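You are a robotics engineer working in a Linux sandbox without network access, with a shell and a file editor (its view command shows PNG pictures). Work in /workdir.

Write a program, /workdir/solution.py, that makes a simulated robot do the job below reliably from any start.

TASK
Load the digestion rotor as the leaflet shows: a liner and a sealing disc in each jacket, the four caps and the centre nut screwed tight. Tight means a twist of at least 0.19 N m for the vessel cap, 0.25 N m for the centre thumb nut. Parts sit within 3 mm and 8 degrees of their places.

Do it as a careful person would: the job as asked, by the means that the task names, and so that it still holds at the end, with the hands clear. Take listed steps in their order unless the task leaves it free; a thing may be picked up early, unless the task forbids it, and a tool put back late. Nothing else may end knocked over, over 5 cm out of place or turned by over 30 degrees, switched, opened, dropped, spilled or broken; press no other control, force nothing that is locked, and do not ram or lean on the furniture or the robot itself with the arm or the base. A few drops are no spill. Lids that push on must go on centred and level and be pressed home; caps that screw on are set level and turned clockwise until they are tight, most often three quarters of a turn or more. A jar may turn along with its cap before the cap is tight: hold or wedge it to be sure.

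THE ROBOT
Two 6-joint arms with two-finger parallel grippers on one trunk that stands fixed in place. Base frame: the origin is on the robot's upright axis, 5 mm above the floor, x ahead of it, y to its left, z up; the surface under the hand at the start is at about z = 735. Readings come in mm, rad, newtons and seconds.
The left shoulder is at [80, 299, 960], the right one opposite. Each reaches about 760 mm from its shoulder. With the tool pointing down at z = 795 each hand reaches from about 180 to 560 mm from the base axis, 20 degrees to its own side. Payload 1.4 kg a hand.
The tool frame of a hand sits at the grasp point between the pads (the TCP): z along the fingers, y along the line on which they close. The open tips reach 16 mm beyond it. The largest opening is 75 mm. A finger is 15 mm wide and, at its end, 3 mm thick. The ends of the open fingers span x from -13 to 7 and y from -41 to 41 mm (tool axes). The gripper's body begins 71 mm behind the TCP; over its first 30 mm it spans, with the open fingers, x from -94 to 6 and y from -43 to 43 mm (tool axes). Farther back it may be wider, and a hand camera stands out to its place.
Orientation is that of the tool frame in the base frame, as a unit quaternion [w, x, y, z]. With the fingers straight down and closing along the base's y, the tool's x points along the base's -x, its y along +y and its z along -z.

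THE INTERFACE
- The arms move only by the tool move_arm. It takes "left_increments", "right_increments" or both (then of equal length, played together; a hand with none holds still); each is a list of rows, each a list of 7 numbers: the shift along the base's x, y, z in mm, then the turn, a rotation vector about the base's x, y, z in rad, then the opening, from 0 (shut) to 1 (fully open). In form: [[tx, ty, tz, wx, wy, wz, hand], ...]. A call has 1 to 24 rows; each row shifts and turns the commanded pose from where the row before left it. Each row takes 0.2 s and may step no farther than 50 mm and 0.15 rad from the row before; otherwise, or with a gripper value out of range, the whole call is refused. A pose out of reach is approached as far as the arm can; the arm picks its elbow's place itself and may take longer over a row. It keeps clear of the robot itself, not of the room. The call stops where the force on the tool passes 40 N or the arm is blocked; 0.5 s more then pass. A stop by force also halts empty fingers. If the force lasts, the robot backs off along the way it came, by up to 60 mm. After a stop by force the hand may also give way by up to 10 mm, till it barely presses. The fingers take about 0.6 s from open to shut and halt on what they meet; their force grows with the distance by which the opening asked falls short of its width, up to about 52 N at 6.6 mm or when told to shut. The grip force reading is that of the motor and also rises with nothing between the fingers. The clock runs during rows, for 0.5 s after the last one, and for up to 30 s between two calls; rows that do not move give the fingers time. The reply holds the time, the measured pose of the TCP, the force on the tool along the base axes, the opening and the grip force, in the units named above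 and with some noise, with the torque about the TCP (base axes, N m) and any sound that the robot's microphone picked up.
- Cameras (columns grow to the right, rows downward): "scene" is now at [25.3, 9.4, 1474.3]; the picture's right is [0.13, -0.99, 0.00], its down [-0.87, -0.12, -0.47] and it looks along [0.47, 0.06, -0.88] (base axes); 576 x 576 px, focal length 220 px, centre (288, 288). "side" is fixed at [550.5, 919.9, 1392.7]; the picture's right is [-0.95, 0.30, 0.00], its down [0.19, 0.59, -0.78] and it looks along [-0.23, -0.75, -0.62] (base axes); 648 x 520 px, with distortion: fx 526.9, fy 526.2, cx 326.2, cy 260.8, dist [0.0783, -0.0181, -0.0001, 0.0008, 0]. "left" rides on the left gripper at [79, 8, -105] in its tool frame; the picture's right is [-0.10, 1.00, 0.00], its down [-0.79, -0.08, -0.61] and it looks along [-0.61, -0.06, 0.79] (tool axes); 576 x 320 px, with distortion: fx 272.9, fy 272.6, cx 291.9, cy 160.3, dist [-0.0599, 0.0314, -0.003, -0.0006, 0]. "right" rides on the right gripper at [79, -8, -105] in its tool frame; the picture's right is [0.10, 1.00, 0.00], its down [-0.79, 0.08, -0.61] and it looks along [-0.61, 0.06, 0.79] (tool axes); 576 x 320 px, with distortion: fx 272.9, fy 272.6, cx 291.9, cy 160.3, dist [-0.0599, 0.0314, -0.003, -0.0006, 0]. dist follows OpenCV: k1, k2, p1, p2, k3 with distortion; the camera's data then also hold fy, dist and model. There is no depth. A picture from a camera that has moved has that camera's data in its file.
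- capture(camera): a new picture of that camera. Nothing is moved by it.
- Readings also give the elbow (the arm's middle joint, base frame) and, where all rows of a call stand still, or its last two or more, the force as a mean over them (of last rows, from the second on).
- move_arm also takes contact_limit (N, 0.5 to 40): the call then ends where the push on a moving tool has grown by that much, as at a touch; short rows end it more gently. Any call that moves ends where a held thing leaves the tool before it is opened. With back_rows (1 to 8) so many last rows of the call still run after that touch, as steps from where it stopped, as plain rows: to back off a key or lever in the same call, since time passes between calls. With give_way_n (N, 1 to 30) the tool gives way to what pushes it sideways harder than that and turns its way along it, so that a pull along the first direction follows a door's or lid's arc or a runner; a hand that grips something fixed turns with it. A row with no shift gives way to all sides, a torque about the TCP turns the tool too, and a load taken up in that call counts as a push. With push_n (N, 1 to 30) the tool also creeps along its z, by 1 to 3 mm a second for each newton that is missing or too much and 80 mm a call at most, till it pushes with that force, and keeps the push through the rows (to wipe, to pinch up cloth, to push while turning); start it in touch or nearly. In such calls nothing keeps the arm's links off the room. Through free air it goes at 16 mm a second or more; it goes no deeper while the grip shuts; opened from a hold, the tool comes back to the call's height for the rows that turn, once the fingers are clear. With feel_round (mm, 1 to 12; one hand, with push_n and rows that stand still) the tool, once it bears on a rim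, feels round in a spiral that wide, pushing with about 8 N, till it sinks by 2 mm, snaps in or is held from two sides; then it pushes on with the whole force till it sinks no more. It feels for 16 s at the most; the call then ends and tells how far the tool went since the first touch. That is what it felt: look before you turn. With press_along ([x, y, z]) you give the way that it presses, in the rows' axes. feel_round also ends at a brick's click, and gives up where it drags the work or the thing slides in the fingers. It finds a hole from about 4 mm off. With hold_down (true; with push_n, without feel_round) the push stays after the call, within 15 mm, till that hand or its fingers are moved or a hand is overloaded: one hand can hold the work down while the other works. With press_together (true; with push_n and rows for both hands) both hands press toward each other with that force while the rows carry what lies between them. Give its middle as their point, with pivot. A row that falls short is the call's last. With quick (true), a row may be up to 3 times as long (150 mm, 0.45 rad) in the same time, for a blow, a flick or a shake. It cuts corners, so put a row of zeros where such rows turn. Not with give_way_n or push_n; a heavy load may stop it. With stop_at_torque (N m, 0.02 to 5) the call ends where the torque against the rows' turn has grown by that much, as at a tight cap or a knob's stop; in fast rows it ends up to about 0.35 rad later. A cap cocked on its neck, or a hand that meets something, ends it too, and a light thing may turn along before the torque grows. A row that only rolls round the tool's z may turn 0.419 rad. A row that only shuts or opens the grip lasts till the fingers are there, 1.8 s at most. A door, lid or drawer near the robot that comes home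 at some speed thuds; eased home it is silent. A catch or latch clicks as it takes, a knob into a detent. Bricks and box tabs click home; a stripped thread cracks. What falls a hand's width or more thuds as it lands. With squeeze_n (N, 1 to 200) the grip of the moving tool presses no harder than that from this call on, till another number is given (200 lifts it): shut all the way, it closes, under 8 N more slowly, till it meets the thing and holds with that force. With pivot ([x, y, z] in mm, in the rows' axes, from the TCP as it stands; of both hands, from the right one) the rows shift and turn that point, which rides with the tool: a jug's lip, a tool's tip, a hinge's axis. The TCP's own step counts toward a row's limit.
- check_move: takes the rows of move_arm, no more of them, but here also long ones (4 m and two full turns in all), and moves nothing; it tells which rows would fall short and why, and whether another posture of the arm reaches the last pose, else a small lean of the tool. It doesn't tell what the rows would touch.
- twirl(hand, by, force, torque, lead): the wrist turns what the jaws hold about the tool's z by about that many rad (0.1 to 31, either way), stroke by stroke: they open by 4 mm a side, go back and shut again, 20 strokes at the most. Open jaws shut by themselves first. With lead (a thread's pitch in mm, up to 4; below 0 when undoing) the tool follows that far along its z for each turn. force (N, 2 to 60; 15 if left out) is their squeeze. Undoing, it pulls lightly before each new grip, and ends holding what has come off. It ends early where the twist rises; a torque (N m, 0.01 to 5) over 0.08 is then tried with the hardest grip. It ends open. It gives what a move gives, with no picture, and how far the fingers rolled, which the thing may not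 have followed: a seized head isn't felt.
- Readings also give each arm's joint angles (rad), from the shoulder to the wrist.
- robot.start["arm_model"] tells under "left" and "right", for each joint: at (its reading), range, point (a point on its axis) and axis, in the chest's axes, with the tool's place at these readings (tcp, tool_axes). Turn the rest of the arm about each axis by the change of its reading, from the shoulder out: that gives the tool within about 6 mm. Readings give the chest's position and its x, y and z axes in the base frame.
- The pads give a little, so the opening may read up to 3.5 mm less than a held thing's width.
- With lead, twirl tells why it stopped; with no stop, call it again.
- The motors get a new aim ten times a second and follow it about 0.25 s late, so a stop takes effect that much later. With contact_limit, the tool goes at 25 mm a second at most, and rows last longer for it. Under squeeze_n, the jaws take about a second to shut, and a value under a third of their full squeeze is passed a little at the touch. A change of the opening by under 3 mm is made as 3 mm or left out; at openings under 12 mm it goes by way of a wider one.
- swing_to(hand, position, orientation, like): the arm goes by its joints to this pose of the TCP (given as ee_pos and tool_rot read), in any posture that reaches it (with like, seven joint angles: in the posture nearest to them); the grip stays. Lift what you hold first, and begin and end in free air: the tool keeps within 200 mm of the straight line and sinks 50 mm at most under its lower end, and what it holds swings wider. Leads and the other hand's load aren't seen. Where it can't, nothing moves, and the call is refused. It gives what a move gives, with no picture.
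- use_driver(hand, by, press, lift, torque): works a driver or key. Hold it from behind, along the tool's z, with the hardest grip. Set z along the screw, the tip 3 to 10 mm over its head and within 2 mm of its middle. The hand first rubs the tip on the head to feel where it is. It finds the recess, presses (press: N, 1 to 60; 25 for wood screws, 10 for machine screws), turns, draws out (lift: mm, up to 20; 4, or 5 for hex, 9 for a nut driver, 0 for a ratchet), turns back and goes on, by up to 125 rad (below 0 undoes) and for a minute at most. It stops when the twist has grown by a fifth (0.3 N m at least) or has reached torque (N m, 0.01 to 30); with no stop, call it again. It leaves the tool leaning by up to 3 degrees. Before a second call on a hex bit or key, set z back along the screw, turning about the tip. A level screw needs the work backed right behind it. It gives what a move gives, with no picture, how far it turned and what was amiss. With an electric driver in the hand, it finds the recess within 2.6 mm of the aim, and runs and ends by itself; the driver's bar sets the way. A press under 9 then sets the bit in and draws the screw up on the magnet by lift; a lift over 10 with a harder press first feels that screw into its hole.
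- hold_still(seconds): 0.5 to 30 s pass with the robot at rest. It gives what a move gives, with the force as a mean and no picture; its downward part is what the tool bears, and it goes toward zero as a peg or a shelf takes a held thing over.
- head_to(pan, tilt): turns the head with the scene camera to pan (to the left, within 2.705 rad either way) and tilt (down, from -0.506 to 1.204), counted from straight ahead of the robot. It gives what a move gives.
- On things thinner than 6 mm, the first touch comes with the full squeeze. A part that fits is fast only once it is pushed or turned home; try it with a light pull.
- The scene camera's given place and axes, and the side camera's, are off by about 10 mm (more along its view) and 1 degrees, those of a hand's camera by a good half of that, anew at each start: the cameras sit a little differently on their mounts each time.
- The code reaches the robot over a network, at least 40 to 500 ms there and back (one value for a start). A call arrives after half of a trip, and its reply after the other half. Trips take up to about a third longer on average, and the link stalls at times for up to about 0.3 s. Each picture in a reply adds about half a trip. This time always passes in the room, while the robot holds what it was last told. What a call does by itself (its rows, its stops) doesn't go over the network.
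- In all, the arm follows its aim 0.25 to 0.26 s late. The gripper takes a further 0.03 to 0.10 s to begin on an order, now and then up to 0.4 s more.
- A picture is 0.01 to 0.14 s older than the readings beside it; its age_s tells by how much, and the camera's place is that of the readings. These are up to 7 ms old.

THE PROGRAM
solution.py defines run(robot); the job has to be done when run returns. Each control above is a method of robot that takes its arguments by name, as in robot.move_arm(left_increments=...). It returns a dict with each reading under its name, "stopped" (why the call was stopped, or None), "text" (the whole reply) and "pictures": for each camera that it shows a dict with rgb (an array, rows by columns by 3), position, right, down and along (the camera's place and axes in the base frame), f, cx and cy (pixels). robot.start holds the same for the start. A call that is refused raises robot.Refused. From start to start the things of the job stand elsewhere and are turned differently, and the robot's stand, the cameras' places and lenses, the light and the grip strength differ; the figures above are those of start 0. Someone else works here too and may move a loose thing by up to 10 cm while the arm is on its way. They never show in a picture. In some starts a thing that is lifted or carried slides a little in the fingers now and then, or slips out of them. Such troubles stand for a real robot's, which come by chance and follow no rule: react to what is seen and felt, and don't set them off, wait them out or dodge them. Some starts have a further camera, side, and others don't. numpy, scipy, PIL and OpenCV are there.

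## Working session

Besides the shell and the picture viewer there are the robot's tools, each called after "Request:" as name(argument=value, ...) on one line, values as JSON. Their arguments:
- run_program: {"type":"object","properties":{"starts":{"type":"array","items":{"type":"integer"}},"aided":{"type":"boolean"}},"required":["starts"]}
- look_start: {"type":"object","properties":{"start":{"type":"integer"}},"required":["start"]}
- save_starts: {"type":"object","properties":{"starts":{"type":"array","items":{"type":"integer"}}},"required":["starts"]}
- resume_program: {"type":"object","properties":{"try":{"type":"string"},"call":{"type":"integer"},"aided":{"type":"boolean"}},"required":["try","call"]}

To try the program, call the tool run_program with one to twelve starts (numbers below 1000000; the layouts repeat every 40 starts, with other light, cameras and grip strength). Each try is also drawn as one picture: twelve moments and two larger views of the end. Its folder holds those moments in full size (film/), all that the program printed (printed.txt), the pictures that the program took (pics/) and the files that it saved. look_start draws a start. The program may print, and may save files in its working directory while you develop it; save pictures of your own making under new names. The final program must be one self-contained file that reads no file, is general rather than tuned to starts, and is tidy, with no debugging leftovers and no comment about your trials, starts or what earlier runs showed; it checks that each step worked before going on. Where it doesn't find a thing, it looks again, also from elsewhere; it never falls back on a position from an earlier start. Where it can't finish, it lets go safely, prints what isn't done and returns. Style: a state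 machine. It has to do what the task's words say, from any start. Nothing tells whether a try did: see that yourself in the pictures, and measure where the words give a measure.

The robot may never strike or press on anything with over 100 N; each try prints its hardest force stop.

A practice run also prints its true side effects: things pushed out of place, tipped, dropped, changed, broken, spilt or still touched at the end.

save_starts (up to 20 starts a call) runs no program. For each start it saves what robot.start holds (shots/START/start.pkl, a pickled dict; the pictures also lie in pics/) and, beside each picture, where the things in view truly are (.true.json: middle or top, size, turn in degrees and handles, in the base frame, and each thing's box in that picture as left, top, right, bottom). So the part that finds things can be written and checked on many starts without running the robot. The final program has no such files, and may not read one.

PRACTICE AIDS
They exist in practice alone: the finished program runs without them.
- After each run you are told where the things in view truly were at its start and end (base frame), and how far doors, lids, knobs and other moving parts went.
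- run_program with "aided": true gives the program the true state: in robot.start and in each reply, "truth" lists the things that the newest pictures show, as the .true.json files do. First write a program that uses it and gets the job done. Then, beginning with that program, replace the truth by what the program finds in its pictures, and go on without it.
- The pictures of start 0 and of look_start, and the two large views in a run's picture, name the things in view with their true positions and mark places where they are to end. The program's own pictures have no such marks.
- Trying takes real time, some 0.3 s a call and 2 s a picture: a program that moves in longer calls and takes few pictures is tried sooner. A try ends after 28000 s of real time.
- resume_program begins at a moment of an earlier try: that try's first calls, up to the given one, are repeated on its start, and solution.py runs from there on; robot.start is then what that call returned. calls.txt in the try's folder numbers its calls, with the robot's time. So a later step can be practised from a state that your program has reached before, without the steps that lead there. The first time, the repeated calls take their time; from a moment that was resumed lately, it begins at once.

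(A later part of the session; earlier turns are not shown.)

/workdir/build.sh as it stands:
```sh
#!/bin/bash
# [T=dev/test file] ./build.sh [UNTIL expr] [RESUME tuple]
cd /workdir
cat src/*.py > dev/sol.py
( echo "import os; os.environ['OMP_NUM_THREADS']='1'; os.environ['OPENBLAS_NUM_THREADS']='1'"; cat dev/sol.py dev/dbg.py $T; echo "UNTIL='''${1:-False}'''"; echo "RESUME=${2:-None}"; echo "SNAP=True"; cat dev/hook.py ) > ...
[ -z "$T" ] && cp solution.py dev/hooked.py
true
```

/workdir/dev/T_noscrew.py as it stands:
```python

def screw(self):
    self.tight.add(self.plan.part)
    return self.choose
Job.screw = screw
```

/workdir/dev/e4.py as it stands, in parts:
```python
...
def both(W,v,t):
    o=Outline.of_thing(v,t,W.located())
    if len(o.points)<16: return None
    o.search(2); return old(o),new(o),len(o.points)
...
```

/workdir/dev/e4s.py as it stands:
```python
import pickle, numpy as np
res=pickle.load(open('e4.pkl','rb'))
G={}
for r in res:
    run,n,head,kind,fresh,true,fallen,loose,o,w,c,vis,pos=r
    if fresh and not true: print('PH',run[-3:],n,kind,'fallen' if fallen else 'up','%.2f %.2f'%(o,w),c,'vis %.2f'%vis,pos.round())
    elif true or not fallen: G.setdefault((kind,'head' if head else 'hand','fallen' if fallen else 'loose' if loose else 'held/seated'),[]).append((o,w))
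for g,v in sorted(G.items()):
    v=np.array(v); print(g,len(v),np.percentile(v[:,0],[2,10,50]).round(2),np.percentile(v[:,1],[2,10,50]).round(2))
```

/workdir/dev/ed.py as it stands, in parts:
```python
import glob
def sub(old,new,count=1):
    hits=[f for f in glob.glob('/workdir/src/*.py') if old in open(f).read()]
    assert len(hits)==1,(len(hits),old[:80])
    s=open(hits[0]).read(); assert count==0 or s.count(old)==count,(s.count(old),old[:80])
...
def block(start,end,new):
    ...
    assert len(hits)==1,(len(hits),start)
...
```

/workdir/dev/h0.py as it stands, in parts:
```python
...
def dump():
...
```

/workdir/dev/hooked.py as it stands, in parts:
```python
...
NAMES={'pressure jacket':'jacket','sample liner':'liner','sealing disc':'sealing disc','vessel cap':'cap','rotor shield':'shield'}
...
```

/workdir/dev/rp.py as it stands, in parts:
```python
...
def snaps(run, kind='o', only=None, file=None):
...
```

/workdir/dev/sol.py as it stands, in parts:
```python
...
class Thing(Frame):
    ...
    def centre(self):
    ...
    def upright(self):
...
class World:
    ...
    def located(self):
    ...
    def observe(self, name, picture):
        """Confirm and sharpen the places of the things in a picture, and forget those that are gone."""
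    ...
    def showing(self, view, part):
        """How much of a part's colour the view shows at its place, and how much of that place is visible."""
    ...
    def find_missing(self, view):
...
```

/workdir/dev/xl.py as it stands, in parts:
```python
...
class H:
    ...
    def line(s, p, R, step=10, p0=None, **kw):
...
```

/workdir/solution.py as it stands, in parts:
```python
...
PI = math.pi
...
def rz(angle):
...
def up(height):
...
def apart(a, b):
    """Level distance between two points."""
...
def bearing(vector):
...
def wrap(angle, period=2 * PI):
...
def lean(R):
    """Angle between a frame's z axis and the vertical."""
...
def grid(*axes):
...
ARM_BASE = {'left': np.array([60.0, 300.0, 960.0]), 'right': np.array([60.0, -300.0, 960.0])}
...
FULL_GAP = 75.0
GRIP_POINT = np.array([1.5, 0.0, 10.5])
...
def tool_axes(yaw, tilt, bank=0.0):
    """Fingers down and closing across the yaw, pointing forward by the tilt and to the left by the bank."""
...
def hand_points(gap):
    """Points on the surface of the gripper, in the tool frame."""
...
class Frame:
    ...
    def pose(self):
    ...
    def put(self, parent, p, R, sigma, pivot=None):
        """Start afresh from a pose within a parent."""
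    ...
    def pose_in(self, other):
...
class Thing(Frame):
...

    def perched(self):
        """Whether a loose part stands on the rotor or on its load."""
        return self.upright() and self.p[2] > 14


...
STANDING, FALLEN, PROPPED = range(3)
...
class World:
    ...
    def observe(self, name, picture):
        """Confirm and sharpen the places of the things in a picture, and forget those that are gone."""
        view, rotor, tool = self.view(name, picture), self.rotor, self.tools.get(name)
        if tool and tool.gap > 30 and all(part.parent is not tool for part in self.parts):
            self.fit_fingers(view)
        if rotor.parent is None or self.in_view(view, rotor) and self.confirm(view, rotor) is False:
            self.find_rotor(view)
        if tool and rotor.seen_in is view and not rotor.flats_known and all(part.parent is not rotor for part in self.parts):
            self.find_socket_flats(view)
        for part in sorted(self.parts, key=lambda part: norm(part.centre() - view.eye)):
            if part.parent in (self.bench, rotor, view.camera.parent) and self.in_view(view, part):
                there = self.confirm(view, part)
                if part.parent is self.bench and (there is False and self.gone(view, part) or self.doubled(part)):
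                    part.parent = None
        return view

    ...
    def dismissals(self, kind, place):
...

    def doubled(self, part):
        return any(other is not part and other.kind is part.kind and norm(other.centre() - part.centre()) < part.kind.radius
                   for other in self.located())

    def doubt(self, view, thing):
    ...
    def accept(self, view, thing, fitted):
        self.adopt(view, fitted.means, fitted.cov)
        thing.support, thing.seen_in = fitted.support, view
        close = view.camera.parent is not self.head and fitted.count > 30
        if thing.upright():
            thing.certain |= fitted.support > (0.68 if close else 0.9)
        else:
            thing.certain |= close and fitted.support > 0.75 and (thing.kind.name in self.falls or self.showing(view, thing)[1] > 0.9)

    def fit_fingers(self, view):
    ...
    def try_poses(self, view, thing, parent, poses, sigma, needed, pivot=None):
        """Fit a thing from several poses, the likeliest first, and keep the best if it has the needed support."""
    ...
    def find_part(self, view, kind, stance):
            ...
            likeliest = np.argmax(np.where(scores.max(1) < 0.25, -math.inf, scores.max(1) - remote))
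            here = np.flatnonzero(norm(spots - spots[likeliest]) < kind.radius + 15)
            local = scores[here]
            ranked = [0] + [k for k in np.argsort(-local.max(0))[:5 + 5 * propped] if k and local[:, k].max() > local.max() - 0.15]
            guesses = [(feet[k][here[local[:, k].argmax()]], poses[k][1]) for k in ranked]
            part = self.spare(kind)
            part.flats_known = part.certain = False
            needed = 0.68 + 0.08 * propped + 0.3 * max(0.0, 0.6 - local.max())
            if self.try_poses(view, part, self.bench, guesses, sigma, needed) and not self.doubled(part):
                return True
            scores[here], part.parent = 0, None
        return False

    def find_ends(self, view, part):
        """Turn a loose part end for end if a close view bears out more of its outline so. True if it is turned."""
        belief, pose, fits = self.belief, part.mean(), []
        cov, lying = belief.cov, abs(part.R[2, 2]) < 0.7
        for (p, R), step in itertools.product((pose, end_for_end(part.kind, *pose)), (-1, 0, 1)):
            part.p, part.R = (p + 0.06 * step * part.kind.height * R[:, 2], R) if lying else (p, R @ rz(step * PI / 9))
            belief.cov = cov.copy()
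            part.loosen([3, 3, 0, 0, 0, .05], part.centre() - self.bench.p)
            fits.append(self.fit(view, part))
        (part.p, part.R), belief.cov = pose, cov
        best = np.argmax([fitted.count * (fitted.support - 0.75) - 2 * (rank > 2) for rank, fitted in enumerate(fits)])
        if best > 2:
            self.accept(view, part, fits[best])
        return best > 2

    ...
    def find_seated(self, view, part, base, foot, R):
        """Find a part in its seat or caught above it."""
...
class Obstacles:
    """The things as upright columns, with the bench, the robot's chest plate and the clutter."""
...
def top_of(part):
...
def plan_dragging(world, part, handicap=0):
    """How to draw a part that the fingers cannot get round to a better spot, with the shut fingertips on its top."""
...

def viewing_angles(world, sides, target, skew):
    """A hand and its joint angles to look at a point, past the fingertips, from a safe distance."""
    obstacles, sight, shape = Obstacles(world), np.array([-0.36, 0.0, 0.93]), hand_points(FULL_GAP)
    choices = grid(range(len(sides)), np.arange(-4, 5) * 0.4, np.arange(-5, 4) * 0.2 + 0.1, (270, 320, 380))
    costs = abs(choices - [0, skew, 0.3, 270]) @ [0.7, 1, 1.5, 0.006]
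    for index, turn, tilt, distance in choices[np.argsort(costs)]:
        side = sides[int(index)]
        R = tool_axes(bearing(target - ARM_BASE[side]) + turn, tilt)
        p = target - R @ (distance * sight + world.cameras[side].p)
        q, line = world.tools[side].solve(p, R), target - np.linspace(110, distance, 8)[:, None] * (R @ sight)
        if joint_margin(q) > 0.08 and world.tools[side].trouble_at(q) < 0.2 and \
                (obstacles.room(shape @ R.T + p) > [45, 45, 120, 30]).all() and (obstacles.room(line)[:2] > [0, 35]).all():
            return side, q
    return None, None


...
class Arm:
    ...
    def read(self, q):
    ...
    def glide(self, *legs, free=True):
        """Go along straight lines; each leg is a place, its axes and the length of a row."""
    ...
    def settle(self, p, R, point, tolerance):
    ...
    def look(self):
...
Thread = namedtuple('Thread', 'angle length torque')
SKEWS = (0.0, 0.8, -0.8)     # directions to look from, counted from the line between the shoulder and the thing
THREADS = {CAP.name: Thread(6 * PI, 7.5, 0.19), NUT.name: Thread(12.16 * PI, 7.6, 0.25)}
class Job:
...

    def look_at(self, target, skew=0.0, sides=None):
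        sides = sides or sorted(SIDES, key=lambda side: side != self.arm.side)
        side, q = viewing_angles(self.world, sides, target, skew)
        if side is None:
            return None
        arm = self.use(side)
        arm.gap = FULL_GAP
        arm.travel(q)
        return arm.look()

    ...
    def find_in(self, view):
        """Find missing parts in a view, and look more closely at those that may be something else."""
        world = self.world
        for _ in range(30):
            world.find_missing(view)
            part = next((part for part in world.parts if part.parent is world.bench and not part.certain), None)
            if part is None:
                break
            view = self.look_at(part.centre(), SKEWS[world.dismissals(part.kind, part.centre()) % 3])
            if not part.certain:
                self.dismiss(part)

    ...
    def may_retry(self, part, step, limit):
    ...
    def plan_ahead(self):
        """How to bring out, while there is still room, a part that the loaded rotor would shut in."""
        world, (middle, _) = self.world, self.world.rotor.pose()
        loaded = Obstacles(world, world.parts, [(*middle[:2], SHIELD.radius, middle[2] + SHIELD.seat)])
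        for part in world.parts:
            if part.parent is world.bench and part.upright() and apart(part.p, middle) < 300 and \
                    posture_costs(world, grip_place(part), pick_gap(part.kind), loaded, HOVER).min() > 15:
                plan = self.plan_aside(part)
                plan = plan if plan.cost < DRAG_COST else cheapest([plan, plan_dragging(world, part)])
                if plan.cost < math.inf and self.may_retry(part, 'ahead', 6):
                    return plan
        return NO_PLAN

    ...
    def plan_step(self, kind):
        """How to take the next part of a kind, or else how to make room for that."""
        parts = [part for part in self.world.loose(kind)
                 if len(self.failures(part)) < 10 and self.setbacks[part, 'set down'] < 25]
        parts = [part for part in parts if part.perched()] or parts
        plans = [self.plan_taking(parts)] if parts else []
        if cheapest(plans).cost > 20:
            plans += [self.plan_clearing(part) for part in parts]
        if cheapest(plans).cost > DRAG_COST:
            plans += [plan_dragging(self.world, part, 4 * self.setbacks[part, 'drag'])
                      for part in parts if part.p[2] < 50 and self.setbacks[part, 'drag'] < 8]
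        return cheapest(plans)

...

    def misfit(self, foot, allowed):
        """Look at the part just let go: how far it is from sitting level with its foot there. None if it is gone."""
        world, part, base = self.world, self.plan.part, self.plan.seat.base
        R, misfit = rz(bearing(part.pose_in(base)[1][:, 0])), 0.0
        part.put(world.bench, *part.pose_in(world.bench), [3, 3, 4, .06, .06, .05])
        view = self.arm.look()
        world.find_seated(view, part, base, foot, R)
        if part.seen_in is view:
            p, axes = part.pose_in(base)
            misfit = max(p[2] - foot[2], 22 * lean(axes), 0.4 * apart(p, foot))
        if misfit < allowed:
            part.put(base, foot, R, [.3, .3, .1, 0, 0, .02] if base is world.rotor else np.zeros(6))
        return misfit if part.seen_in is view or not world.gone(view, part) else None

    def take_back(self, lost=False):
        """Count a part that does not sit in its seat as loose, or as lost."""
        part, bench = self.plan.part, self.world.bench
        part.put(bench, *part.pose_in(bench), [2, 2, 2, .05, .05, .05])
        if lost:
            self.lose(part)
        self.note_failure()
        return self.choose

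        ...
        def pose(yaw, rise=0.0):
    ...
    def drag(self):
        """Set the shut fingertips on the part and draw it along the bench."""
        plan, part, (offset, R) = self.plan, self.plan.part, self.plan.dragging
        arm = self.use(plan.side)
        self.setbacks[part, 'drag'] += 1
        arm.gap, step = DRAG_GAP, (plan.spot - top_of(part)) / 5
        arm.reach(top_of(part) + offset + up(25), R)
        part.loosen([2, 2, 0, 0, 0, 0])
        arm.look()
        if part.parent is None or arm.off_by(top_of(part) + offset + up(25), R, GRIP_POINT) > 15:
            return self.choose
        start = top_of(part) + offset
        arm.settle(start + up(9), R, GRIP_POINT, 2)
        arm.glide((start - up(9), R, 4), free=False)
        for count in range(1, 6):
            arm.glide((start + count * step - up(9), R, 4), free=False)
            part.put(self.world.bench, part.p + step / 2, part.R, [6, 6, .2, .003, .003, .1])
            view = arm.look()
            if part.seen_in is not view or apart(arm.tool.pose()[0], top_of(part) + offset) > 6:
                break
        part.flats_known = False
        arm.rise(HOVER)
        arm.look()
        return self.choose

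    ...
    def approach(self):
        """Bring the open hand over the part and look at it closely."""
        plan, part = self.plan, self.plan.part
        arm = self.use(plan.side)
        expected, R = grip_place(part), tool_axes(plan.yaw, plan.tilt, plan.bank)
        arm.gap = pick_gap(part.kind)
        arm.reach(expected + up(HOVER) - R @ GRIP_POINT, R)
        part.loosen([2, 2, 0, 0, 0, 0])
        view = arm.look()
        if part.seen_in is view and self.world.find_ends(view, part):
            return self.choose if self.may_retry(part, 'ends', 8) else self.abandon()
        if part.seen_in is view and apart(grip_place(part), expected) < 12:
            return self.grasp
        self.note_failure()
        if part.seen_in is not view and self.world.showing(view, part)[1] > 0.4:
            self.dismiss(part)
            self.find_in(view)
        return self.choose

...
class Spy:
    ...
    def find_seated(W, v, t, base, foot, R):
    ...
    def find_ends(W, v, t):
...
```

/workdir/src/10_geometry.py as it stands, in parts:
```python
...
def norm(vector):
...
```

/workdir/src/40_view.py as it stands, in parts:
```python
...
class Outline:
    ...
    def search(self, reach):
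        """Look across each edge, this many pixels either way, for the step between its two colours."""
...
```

```bash
cd /workdir/dev && cat > e5.py <<'E'
from e4 import *
import re
def job(run):
    out=[]; ns=[]; n=0
    for l in open('../runs/%s/out.txt'%run):
        m=re.search(r'#(\d+) look',l)
        if m: n=int(m.group(1))
        if re.search(r'found \w',l) and 'found missing' not in l and n>20: ns.append(n)
    for n,j,(name,pic,a,k,truth) in snaps(run,'o',ns[:70]):
        W=j.world; v=W.observe(name,pic)
        for t in W.parts:
            if t.parent is W.bench and (not t.certain or not t.upright()): t.parent=None
        before=W.located(); W.find_missing(v)
        for t in W.located():
            if t not in before:
                b=both(W,v,t)
                true=any(S.NAMES.get(u['name'])==t.kind.name and norm(u['centre']-t.centre())<35 for u in truth or [])
                if b: out.append((run,n,name=='scene',t.kind.name,True,true,not t.upright(),True,*b,W.showing(v,t)[1],t.centre()-W.bench.p))
    return out
if __name__=='__main__':
    res=sum(Pool(2).map(job,[f.split('/')[-1] for f in glob.glob('../runs/037*')],1),[]); pickle.dump(res,open('e4.pkl','wb'))
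E
time python e5.py; sed -i "s/print('PH',run\[-3:\],n,/print('PH',run[-3:],n,'H' if head else '-',/" e4s.py; python e4s.py
```

```text
PH t38 76 H jacket fallen 0.65 0.71 59 vis 0.68 [734. 455.  19.]
PH t38 96 H jacket fallen 0.92 0.90 81 vis 1.00 [678. 666.  19.]
PH t38 96 H jacket fallen 0.64 0.72 66 vis 0.72 [737. 455.  19.]
PH t38 98 - jacket fallen 0.75 0.80 38 vis 0.52 [752. 664.  32.]
PH t38 98 - jacket fallen 0.68 0.69 48 vis 1.00 [664. 472.  78.]
PH t38 226 H jacket fallen 0.64 0.72 57 vis 0.69 [734. 454.  19.]
PH t38 345 H liner fallen 0.73 0.74 67 vis 1.00 [ 302. -187.   36.]
PH t38 367 H liner fallen 0.91 0.90 37 vis 0.50 [192. 434.  16.]
PH t38 410 H liner fallen 0.63 0.76 47 vis 0.63 [202. 382.  17.]
PH t38 431 H liner fallen 0.63 0.75 47 vis 0.63 [202. 382.  16.]
PH t38 755 H cap up 1.00 1.00 55 vis 1.00 [409. -50.  19.]
PH t46 114 - jacket fallen 0.82 0.86 47 vis 1.00 [609. 106.  98.]
PH t46 242 H liner fallen 0.84 0.82 40 vis 0.65 [207. 408.  17.]
PH t46 248 H liner fallen 0.74 0.70 50 vis 0.72 [199. 460.  36.]
PH t46 252 H liner fallen 0.93 0.91 34 vis 0.41 [199. 349.  16.]
PH t46 254 - liner up 0.80 0.79 26 vis 0.32 [174. 178.  41.]
PH t46 258 - liner fallen 0.76 0.79 33 vis 0.47 [229. 308.  81.]
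PH t46 262 - liner fallen 0.76 0.71 32 vis 0.33 [161.  48.  16.]
PH t46 282 H liner fallen 0.75 0.71 51 vis 0.72 [199. 461.  36.]
PH t46 297 H liner fallen 0.74 0.72 78 vis 1.00 [697. 283.  16.]
PH t46 459 H liner fallen 0.71 0.69 82 vis 1.00 [697. 283.  16.]
PH t46 465 H liner fallen 0.72 0.72 74 vis 1.00 [699. 292.  16.]
PH t46 469 H liner fallen 0.71 0.71 79 vis 1.00 [697. 280.  16.]
PH t46 473 H liner fallen 0.81 0.76 36 vis 0.55 [197. 379.  51.]
PH t46 475 - liner fallen 0.68 0.78 48 vis 0.80 [197. 346.  81.]
PH t46 479 H liner fallen 0.68 0.68 79 vis 1.00 [696. 275.  16.]
PH t46 483 H liner fallen 0.72 0.76 70 vis 1.00 [764. 125.  31.]
PH t46 487 H liner fallen 0.65 0.71 91 vis 1.00 [700. 292.  16.]
PH t46 489 - liner fallen 0.73 0.80 46 vis 0.80 [229. 541.  17.]
PH t46 493 H liner fallen 0.70 0.71 79 vis 1.00 [697. 277.  16.]
PH t46 495 - liner fallen 0.74 0.80 46 vis 0.80 [229. 542.  16.]
PH t46 499 H liner fallen 0.68 0.72 79 vis 1.00 [698. 286.  17.]
PH t46 503 H liner fallen 0.78 0.76 39 vis 0.62 [206. 397.  17.]
PH t46 507 H liner fallen 0.79 0.77 39 vis 0.57 [205. 389.  16.]
PH t46 509 - liner fallen 0.69 0.76 37 vis 0.73 [227. 515.  17.]
PH t46 516 H liner fallen 0.85 0.83 40 vis 0.67 [208. 410.  17.]
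PH t46 522 H liner fallen 0.81 0.76 36 vis 0.55 [198. 378.  50.]
PH t52 350 - liner fallen 0.67 0.69 36 vis 0.65 [633. 417.  16.]
PH t39 272 H liner fallen 0.65 0.84 57 vis 0.91 [223. 186.  16.]
PH t39 639 H cap up 1.00 1.00 57 vis 1.00 [ 392. -554.   19.]
PH t37 512 H cap up 1.00 1.00 56 vis 1.00 [ 448. -490.   19.]
PH t45 163 - liner fallen 0.74 0.75 38 vis 0.61 [673. 180.  16.]
PH t45 169 - liner fallen 0.67 0.69 43 vis 0.70 [738. 341.  17.]
PH t45 194 - liner fallen 1.00 1.00 17 vis 0.50 [639. 200.  50.]
PH t45 210 - liner fallen 0.71 0.71 41 vis 0.69 [674. 180.  16.]
PH t45 210 - liner fallen 0.62 0.59 70 vis 1.00 [549. 358. -23.]
PH t45 216 - liner fallen 0.79 0.83 70 vis 1.00 [539. 374. -29.]
PH t45 425 - liner fallen 0.68 0.76 74 vis 1.00 [553. 358. -29.]
PH t45 431 - liner fallen 0.79 0.77 25 vis 0.28 [760. 372.  17.]
PH t45 519 - liner fallen 0.77 0.83 70 vis 1.00 [540. 377. -28.]
PH t45 525 - liner fallen 0.65 0.83 83 vis 1.00 [554. 359. -29.]
PH t45 593 - liner fallen 0.73 0.76 77 vis 1.00 [554. 360. -27.]
PH t48 118 H cap up 0.99 1.00 57 vis 1.00 [ 530. -477.   19.]
PH t51 413 H cap up 1.00 1.00 56 vis 1.00 [ 441. -383.   19.]
PH t51 665 H cap up 1.00 1.00 56 vis 1.00 [ 457. -388.   19.]
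PH 146 109 H jacket fallen 0.68 0.72 54 vis 0.72 [703. 293.  19.]
PH 146 590 H cap up 1.00 1.00 56 vis 1.00 [ 522. -248.   19.]
('cap', 'hand', 'loose') 4 [0.95 0.95 0.97] [0.92 0.93 0.96]
('cap', 'head', 'fallen') 3 [0.96 0.96 0.97] [0.95 0.95 0.95]
('cap', 'head', 'loose') 19 [0.86 0.97 1.  ] [0.9  0.98 1.  ]
('jacket', 'hand', 'fallen') 7 [0.7  0.79 0.93] [0.67 0.78 0.93]
('jacket', 'head', 'fallen') 23 [0.82 0.96 0.97] [0.81 0.97 0.98]
('jacket', 'head', 'loose') 5 [0.91 0.92 0.95] [0.9  0.91 0.96]
('liner', 'hand', 'fallen') 23 [0.64 0.77 0.85] [0.65 0.77 0.88]
('liner', 'hand', 'loose') 1 [0.93 0.93 0.93] [0.93 0.93 0.93]
('liner', 'head', 'fallen') 74 [0.89 0.9  0.95] [0.88 0.92 0.96]
('liner', 'head', 'loose') 2 [1. 1. 1.] [1. 1. 1.]
('sealing disc', 'hand', 'fallen') 2 [0.97 0.97 0.98] [0.95 0.95 0.97]
('sealing disc', 'hand', 'loose') 6 [0.71 0.75 0.86] [0.76 0.8  0.89]
('sealing disc', 'head', 'fallen') 13 [0.9  0.91 1.  ] [0.89 0.89 1.  ]
('sealing disc', 'head', 'loose') 29 [0.97 0.99 1.  ] [0.96 0.98 1.  ]
('shield', 'head', 'loose') 2 [0.97 0.97 0.98] [0.96 0.96 0.98]
real	2m16.969s
user	4m6.646s
sys	0m2.860s
```

```bash
cd /workdir/dev && python - <<'E'
from ed import *
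sub('''    def perched(self):''','''    def lying(self):
        return abs(self.pose()[1][2, 2]) < 0.7

    def perched(self):''')
sub('''        cov, lying = belief.cov, abs(part.R[2, 2]) < 0.7
''','''        cov, lying = belief.cov, part.lying()
''')
sub('''            thing.certain |= close and fitted.support > 0.75 and (thing.kind.name in self.falls or self.showing(view, thing)[1] > 0.9)
''','''            likely = thing.kind.name in self.falls or self.showing(view, thing)[1] > 0.9
            thing.certain |= close and likely and fitted.support > 0.74
''')
sub('''            if self.try_poses(view, part, self.bench, guesses, sigma, needed) and not self.doubled(part):
                return True
''','''            if self.try_poses(view, part, self.bench, guesses, sigma, needed) and not self.absurd(part):
                part.certain &= stance == STANDING
                return True
''')
sub('''    def doubled(self, part):
        return any(other is not part and other.kind is part.kind and norm(other.centre() - part.centre()) < part.kind.radius
                   for other in self.located())
''','''    def absurd(self, part):
        """Whether a part would be sunk into the bench or into another of its kind."""
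        others = [other.centre() for other in self.located() if other is not part and other.kind is part.kind]
        return part.centre()[2] < self.bench.p[2] or any(norm(other - part.centre()) < part.kind.radius for other in others)
''')
sub('or self.doubled(part)):','or self.absurd(part)):')
block('def viewing_angles(','''        p = target - R @ (distance''','''def viewing_angles(world, sides, target, skew, axis):
    """A hand and its joint angles to look at a point from a safe distance, askew to an axis or else to the arm's line."""
    obstacles, sight, shape = Obstacles(world), np.array([-0.36, 0.0, 0.93]), hand_points(FULL_GAP)
    choices = grid(range(len(sides)), np.arange(-4, 5) * 0.4, np.arange(-5, 4) * 0.2 + 0.1, (270, 320, 380))
    lines = np.array([bearing(target - ARM_BASE[side]) for side in sides])[choices[:, 0].astype(int)]
    errors = choices - [0, 0, 0.3, 270]
    errors[:, 1] -= skew if axis is None else wrap(bearing(axis) + skew - lines, PI)
    choices[:, 1] += lines
    for index, yaw, tilt, distance in choices[np.argsort(abs(errors) @ [0.7, 1, 1.5, 0.006])]:
        side, R = sides[int(index)], tool_axes(yaw, tilt)
''')
sub('''    def look_at(self, target, skew=0.0, sides=None):''','''    def look_at(self, target, skew=0.0, sides=None, axis=None):''')
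sub('viewing_angles(self.world, sides, target, skew)','viewing_angles(self.world, sides, target, skew, axis)')
sub('''            view = self.look_at(part.centre(), SKEWS[world.dismissals(part.kind, part.centre()) % 3])
''','''            skew = SKEWS[world.dismissals(part.kind, part.centre()) % 3]
            view = self.look_at(part.centre(), skew, axis=part.R[:, 2] if part.lying() else None)
            if part.parent and part.seen_in is view and part.lying():
                world.find_ends(view, part)
''')
sub("SKEWS = (0.0, 0.8, -0.8)     # directions to look from, counted from the line between the shoulder and the thing","SKEWS = (0.0, 0.8, -0.8)     # directions to look from, one after another")
sub("        if part.seen_in is view and self.world.find_ends(view, part):","        if part.seen_in is view and not part.lying() and self.world.find_ends(view, part):")
block('    def misfit(self','    def take_back(','''    def misfit(self, foot, allowed):
        """Look at the part just let go: how far it is from sitting level with its foot there. None if no view shows it."""
        world, part, base = self.world, self.plan.part, self.plan.seat.base
        R, middle = rz(bearing(part.pose_in(base)[1][:, 0])), part.centre()
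        part.put(world.bench, *part.pose_in(world.bench), [3, 3, 4, .06, .06, .05])
        for skew in (None, *SKEWS[::-1]):
            view = self.arm.look() if skew is None else self.look_at(middle, skew)
            if view and (world.find_seated(view, part, base, foot, R) or part.seen_in is view):
                p, axes = part.pose_in(base)
                misfit = max(p[2] - foot[2], 22 * lean(axes), 0.4 * apart(p, foot))
                if misfit < allowed:
                    part.put(base, foot, R, [.3, .3, .1, 0, 0, .02] if base is world.rotor else np.zeros(6))
                return misfit
        return None

''')
sub('''        start = top_of(part) + offset
        arm.settle(start + up(9), R, GRIP_POINT, 2)
        arm.glide((start - up(9), R, 4), free=False)
        for count in range(1, 6):
            arm.glide((start + count * step - up(9), R, 4), free=False)
''','''        arm.settle(top_of(part) + offset + up(9), R, GRIP_POINT, 2)
        start = top_of(part) + offset - up(max(9, apart(part.p, ARM_BASE[arm.side]) / 40))    # a stretched arm is softer
        arm.glide((start, R, 4), free=False)
        for count in range(1, 6):
            arm.glide((start + count * step, R, 4), free=False)
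''')
sub("self.may_retry(part, 'ahead', 6)","self.may_retry(part, 'ahead', 14)")
sub("""            plans += [plan_dragging(self.world, part, 4 * self.setbacks[part, 'drag'])
                      for part in parts if part.p[2] < 50 and self.setbacks[part, 'drag'] < 8]""","""            plans += [plan_dragging(self.world, part, 4 * self.setbacks[part, 'drag'])
                      for part in parts if part.p[2] < 50 and self.setbacks[part, 'drag'] < 20]""")
E
cd .. && ./build.sh "name in ('inspect',)" && python -c "import ast;ast.parse(open('solution.py').read())"
```

```text
(no output)
```

```bash
cd /workdir/dev && python - <<'E'
from ed import *
sub('''or self.absurd(part)):
                    part.parent = None''','''or self.absurd(part)):
                    part.parent = part.seen_in = None''')
sub("if part.parent and part.seen_in is view and part.lying():","if view and part.seen_in is view and part.lying():")
E
cd .. && ./build.sh "name in ('inspect',)" && python -c "import ast;ast.parse(open('solution.py').read())"; grep -n "seen_in is" src/*.py | cut -c1-170
```

```text
src/50_world.py:117:        if tool and rotor.seen_in is view and not rotor.flats_known and all(part.parent is not rotor for part in self.parts):
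src/50_world.py:437:        if part.seen_in is view or len(Outline.of_thing(view, part, self.located()).points) < 22:
src/80_job.py:89:            if view and part.seen_in is view and part.lying():
src/80_job.py:281:            if view and (world.find_seated(view, part, base, foot, R) or part.seen_in is view):
src/80_job.py:449:            if part.seen_in is not view or apart(arm.tool.pose()[0], top_of(part) + offset) > 6:
src/80_job.py:462:                if view and jacket.seen_in is view:
src/80_job.py:477:        if part.seen_in is view and not part.lying() and self.world.find_ends(view, part):
src/80_job.py:479:        if part.seen_in is view and apart(grip_place(part), expected) < 12:
src/80_job.py:482:        if part.seen_in is not view and self.world.showing(view, part)[1] > 0.4:
src/80_job.py:496:        if kind is JACKET and part.seen_in is view:
src/80_job.py:524:        if not part.parent or part.seen_in is not view and not part.upright():
```

Request:
run_program(starts=[8,48,88], aided=true)

```text
start 8: the program ran to its end; ended at 74 s after 29 calls; force stops 0; side effects: none; picture: runs/040_start8/film.png
truly, at the start (base frame, mm): pressure jacket middle [347.0, 135.0, 777.0], turned -33.0 degrees; sample liner middle [652.0, 400.0, 773.0], turned -144.0 degrees; sealing disc middle [461.0, 112.0, 746.0], turned -130.0 degrees; pressure jacket middle [559.0, 176.0, 777.0], turned -6.0 degrees; sample liner middle [471.0, 354.0, 773.0], turned 22.0 degrees; sealing disc middle [370.0, -38.0, 746.0], turned 49.0 degrees; pressure jacket middle [543.0, 415.0, 777.0], turned 155.0 degrees; sample liner middle [493.0, 209.0, 773.0], turned -97.0 degrees; sealing disc middle [718.0, -20.0, 746.0], turned -170.0 degrees; pressure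 jacket middle [534.0, 341.0, 777.0], turned 173.0 degrees; sample liner middle [558.0, 94.0, 773.0], turned -169.0 degrees; sealing disc middle [370.0, 226.0, 746.0], turned 177.0 degrees; rotor shield middle [744.0, -241.0, 749.0], turned 21.0 degrees; vessel cap middle [560.0, -341.0, 756.0], turned -49.0 degrees; vessel cap middle [541.0, -552.0, 756.0], turned -128.0 degrees; vessel cap middle [396.0, -335.0, 756.0], turned 160.0 degrees
truly, at the end (base frame, mm): pressure jacket middle [347.0, 135.0, 777.0], turned -33.0 degrees; sample liner middle [652.0, 400.0, 773.0], turned -144.0 degrees; sealing disc middle [461.0, 112.0, 746.0], turned -130.0 degrees; pressure jacket middle [559.0, 176.0, 777.0], turned -6.0 degrees; sample liner middle [471.0, 354.0, 773.0], turned 22.0 degrees; sealing disc middle [370.0, -38.0, 746.0], turned 49.0 degrees; pressure jacket middle [543.0, 415.0, 777.0], turned 155.0 degrees; sample liner middle [493.0, 209.0, 773.0], turned -97.0 degrees; sealing disc middle [669.0, 40.0, 746.0], turned -172.0 degrees; pressure jacket middle [534.0, 341.0, 777.0], turned 173.0 degrees; sample liner middle [558.0, 94.0, 773.0], turned -169.0 degrees; sealing disc middle [370.0, 226.0, 746.0], turned 177.0 degrees; rotor shield middle [744.0, -241.0, 749.0], turned 21.0 degrees; vessel cap middle [560.0, -341.0, 756.0], turned -49.0 degrees; vessel cap middle [541.0, -552.0, 756.0], turned -128.0 degrees; vessel cap middle [396.0, -335.0, 756.0], turned 160.0 degrees
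t73 w64 n29 [0, 0, 0, 0, 0, 0] 0 survey1 search2 choose3 drag1 inspec1

start 48: the program ran to its end; ended at 130 s after 69 calls; force stops 0; side effects: none; picture: runs/040_start48/film.png
truly, at the start (base frame, mm): pressure jacket middle [347.0, 135.0, 779.0], turned -33.0 degrees; sample liner middle [652.0, 400.0, 775.0], turned -144.0 degrees; sealing disc middle [461.0, 112.0, 748.0], turned -130.0 degrees; pressure jacket middle [559.0, 176.0, 779.0], turned -6.0 degrees; sample liner middle [471.0, 354.0, 775.0], turned 22.0 degrees; sealing disc middle [370.0, -38.0, 748.0], turned 49.0 degrees; pressure jacket middle [543.0, 415.0, 779.0], turned 155.0 degrees; sample liner middle [493.0, 209.0, 775.0], turned -97.0 degrees; sealing disc middle [718.0, -20.0, 748.0], turned -170.0 degrees; pressure jacket middle [534.0, 341.0, 779.0], turned 173.0 degrees; sample liner middle [558.0, 94.0, 775.0], turned -169.0 degrees; sealing disc middle [370.0, 226.0, 748.0], turned 177.0 degrees; rotor shield middle [744.0, -241.0, 751.0], turned 21.0 degrees; vessel cap middle [560.0, -341.0, 758.0], turned -49.0 degrees; vessel cap middle [541.0, -552.0, 758.0], turned -128.0 degrees; vessel cap middle [396.0, -335.0, 758.0], turned 160.0 degrees
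truly, at the end (base frame, mm): pressure jacket middle [347.0, 135.0, 779.0], turned -33.0 degrees; sample liner middle [652.0, 400.0, 775.0], turned -144.0 degrees; sealing disc middle [461.0, 112.0, 748.0], turned -130.0 degrees; pressure jacket middle [559.0, 176.0, 779.0], turned -6.0 degrees; sample liner middle [471.0, 354.0, 775.0], turned 22.0 degrees; sealing disc middle [370.0, -38.0, 748.0], turned 49.0 degrees; pressure jacket middle [543.0, 415.0, 779.0], turned 155.0 degrees; sample liner middle [493.0, 209.0, 775.0], turned -97.0 degrees; sealing disc middle [522.0, -237.0, 748.0], turned 149.0 degrees; pressure jacket middle [534.0, 341.0, 779.0], turned 173.0 degrees; sample liner middle [558.0, 94.0, 775.0], turned -169.0 degrees; sealing disc middle [370.0, 226.0, 748.0], turned 177.0 degrees; rotor shield middle [744.0, -241.0, 751.0], turned 21.0 degrees; vessel cap middle [560.0, -341.0, 758.0], turned -49.0 degrees; vessel cap middle [541.0, -552.0, 758.0], turned -128.0 degrees; vessel cap middle [396.0, -335.0, 758.0], turned 160.0 degrees
t128 w113 n69 [0, 0, 0, 0, 0, 0] 0 survey1 search1 choose4 drag2 approa1 grasp1 set_do1 inspec1

start 88: the program ran to its end; ended at 138 s after 71 calls; force stops 0; side effects: none; picture: runs/040_start88/film.png
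truly, at the start (base frame, mm): pressure jacket middle [347.0, 135.0, 782.0], turned -33.0 degrees; sample liner middle [652.0, 400.0, 778.0], turned -144.0 degrees; sealing disc middle [461.0, 112.0, 751.0], turned -130.0 degrees; pressure jacket middle [559.0, 176.0, 782.0], turned -6.0 degrees; sample liner middle [471.0, 354.0, 778.0], turned 22.0 degrees; sealing disc middle [370.0, -38.0, 751.0], turned 49.0 degrees; pressure jacket middle [543.0, 415.0, 782.0], turned 155.0 degrees; sample liner middle [493.0, 209.0, 778.0], turned -97.0 degrees; sealing disc middle [718.0, -20.0, 751.0], turned -170.0 degrees; pressure jacket middle [534.0, 341.0, 782.0], turned 173.0 degrees; sample liner middle [558.0, 94.0, 778.0], turned -169.0 degrees; sealing disc middle [370.0, 226.0, 751.0], turned 177.0 degrees; rotor shield middle [744.0, -241.0, 754.0], turned 21.0 degrees; vessel cap middle [560.0, -341.0, 761.0], turned -49.0 degrees; vessel cap middle [541.0, -552.0, 761.0], turned -128.0 degrees; vessel cap middle [396.0, -335.0, 761.0], turned 160.0 degrees
truly, at the end (base frame, mm): pressure jacket middle [347.0, 135.0, 782.0], turned -33.0 degrees; sample liner middle [652.0, 400.0, 778.0], turned -144.0 degrees; sealing disc middle [461.0, 112.0, 751.0], turned -130.0 degrees; pressure jacket middle [559.0, 176.0, 782.0], turned -6.0 degrees; sample liner middle [471.0, 354.0, 778.0], turned 22.0 degrees; sealing disc middle [370.0, -38.0, 751.0], turned 49.0 degrees; pressure jacket middle [543.0, 415.0, 782.0], turned 155.0 degrees; sample liner middle [493.0, 209.0, 778.0], turned -97.0 degrees; sealing disc middle [395.0, 44.0, 751.0], turned -175.0 degrees; pressure jacket middle [534.0, 341.0, 782.0], turned 173.0 degrees; sample liner middle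 [558.0, 94.0, 778.0], turned -169.0 degrees; sealing disc middle [370.0, 226.0, 751.0], turned 177.0 degrees; rotor shield middle [744.0, -241.0, 754.0], turned 21.0 degrees; vessel cap middle [560.0, -341.0, 761.0], turned -49.0 degrees; vessel cap middle [541.0, -552.0, 761.0], turned -128.0 degrees; vessel cap middle [396.0, -335.0, 761.0], turned 160.0 degrees
t137 w123 n71 [0, 0, 0, 0, 0, 0] 0 survey1 search2 choose5 drag2 approa1 grasp1 set_do1 inspec1
```

```bash
cd /workdir && rm -f runs/037*/snaps.pkl.bak; T="dev/T_drop.py dev/T_noscrew.py" ./build.sh "len(self.tight)==4 or spy.n>1300" && python -c "import ast;ast.parse(open('solution.py').read())"
```

```text
(no output)
```

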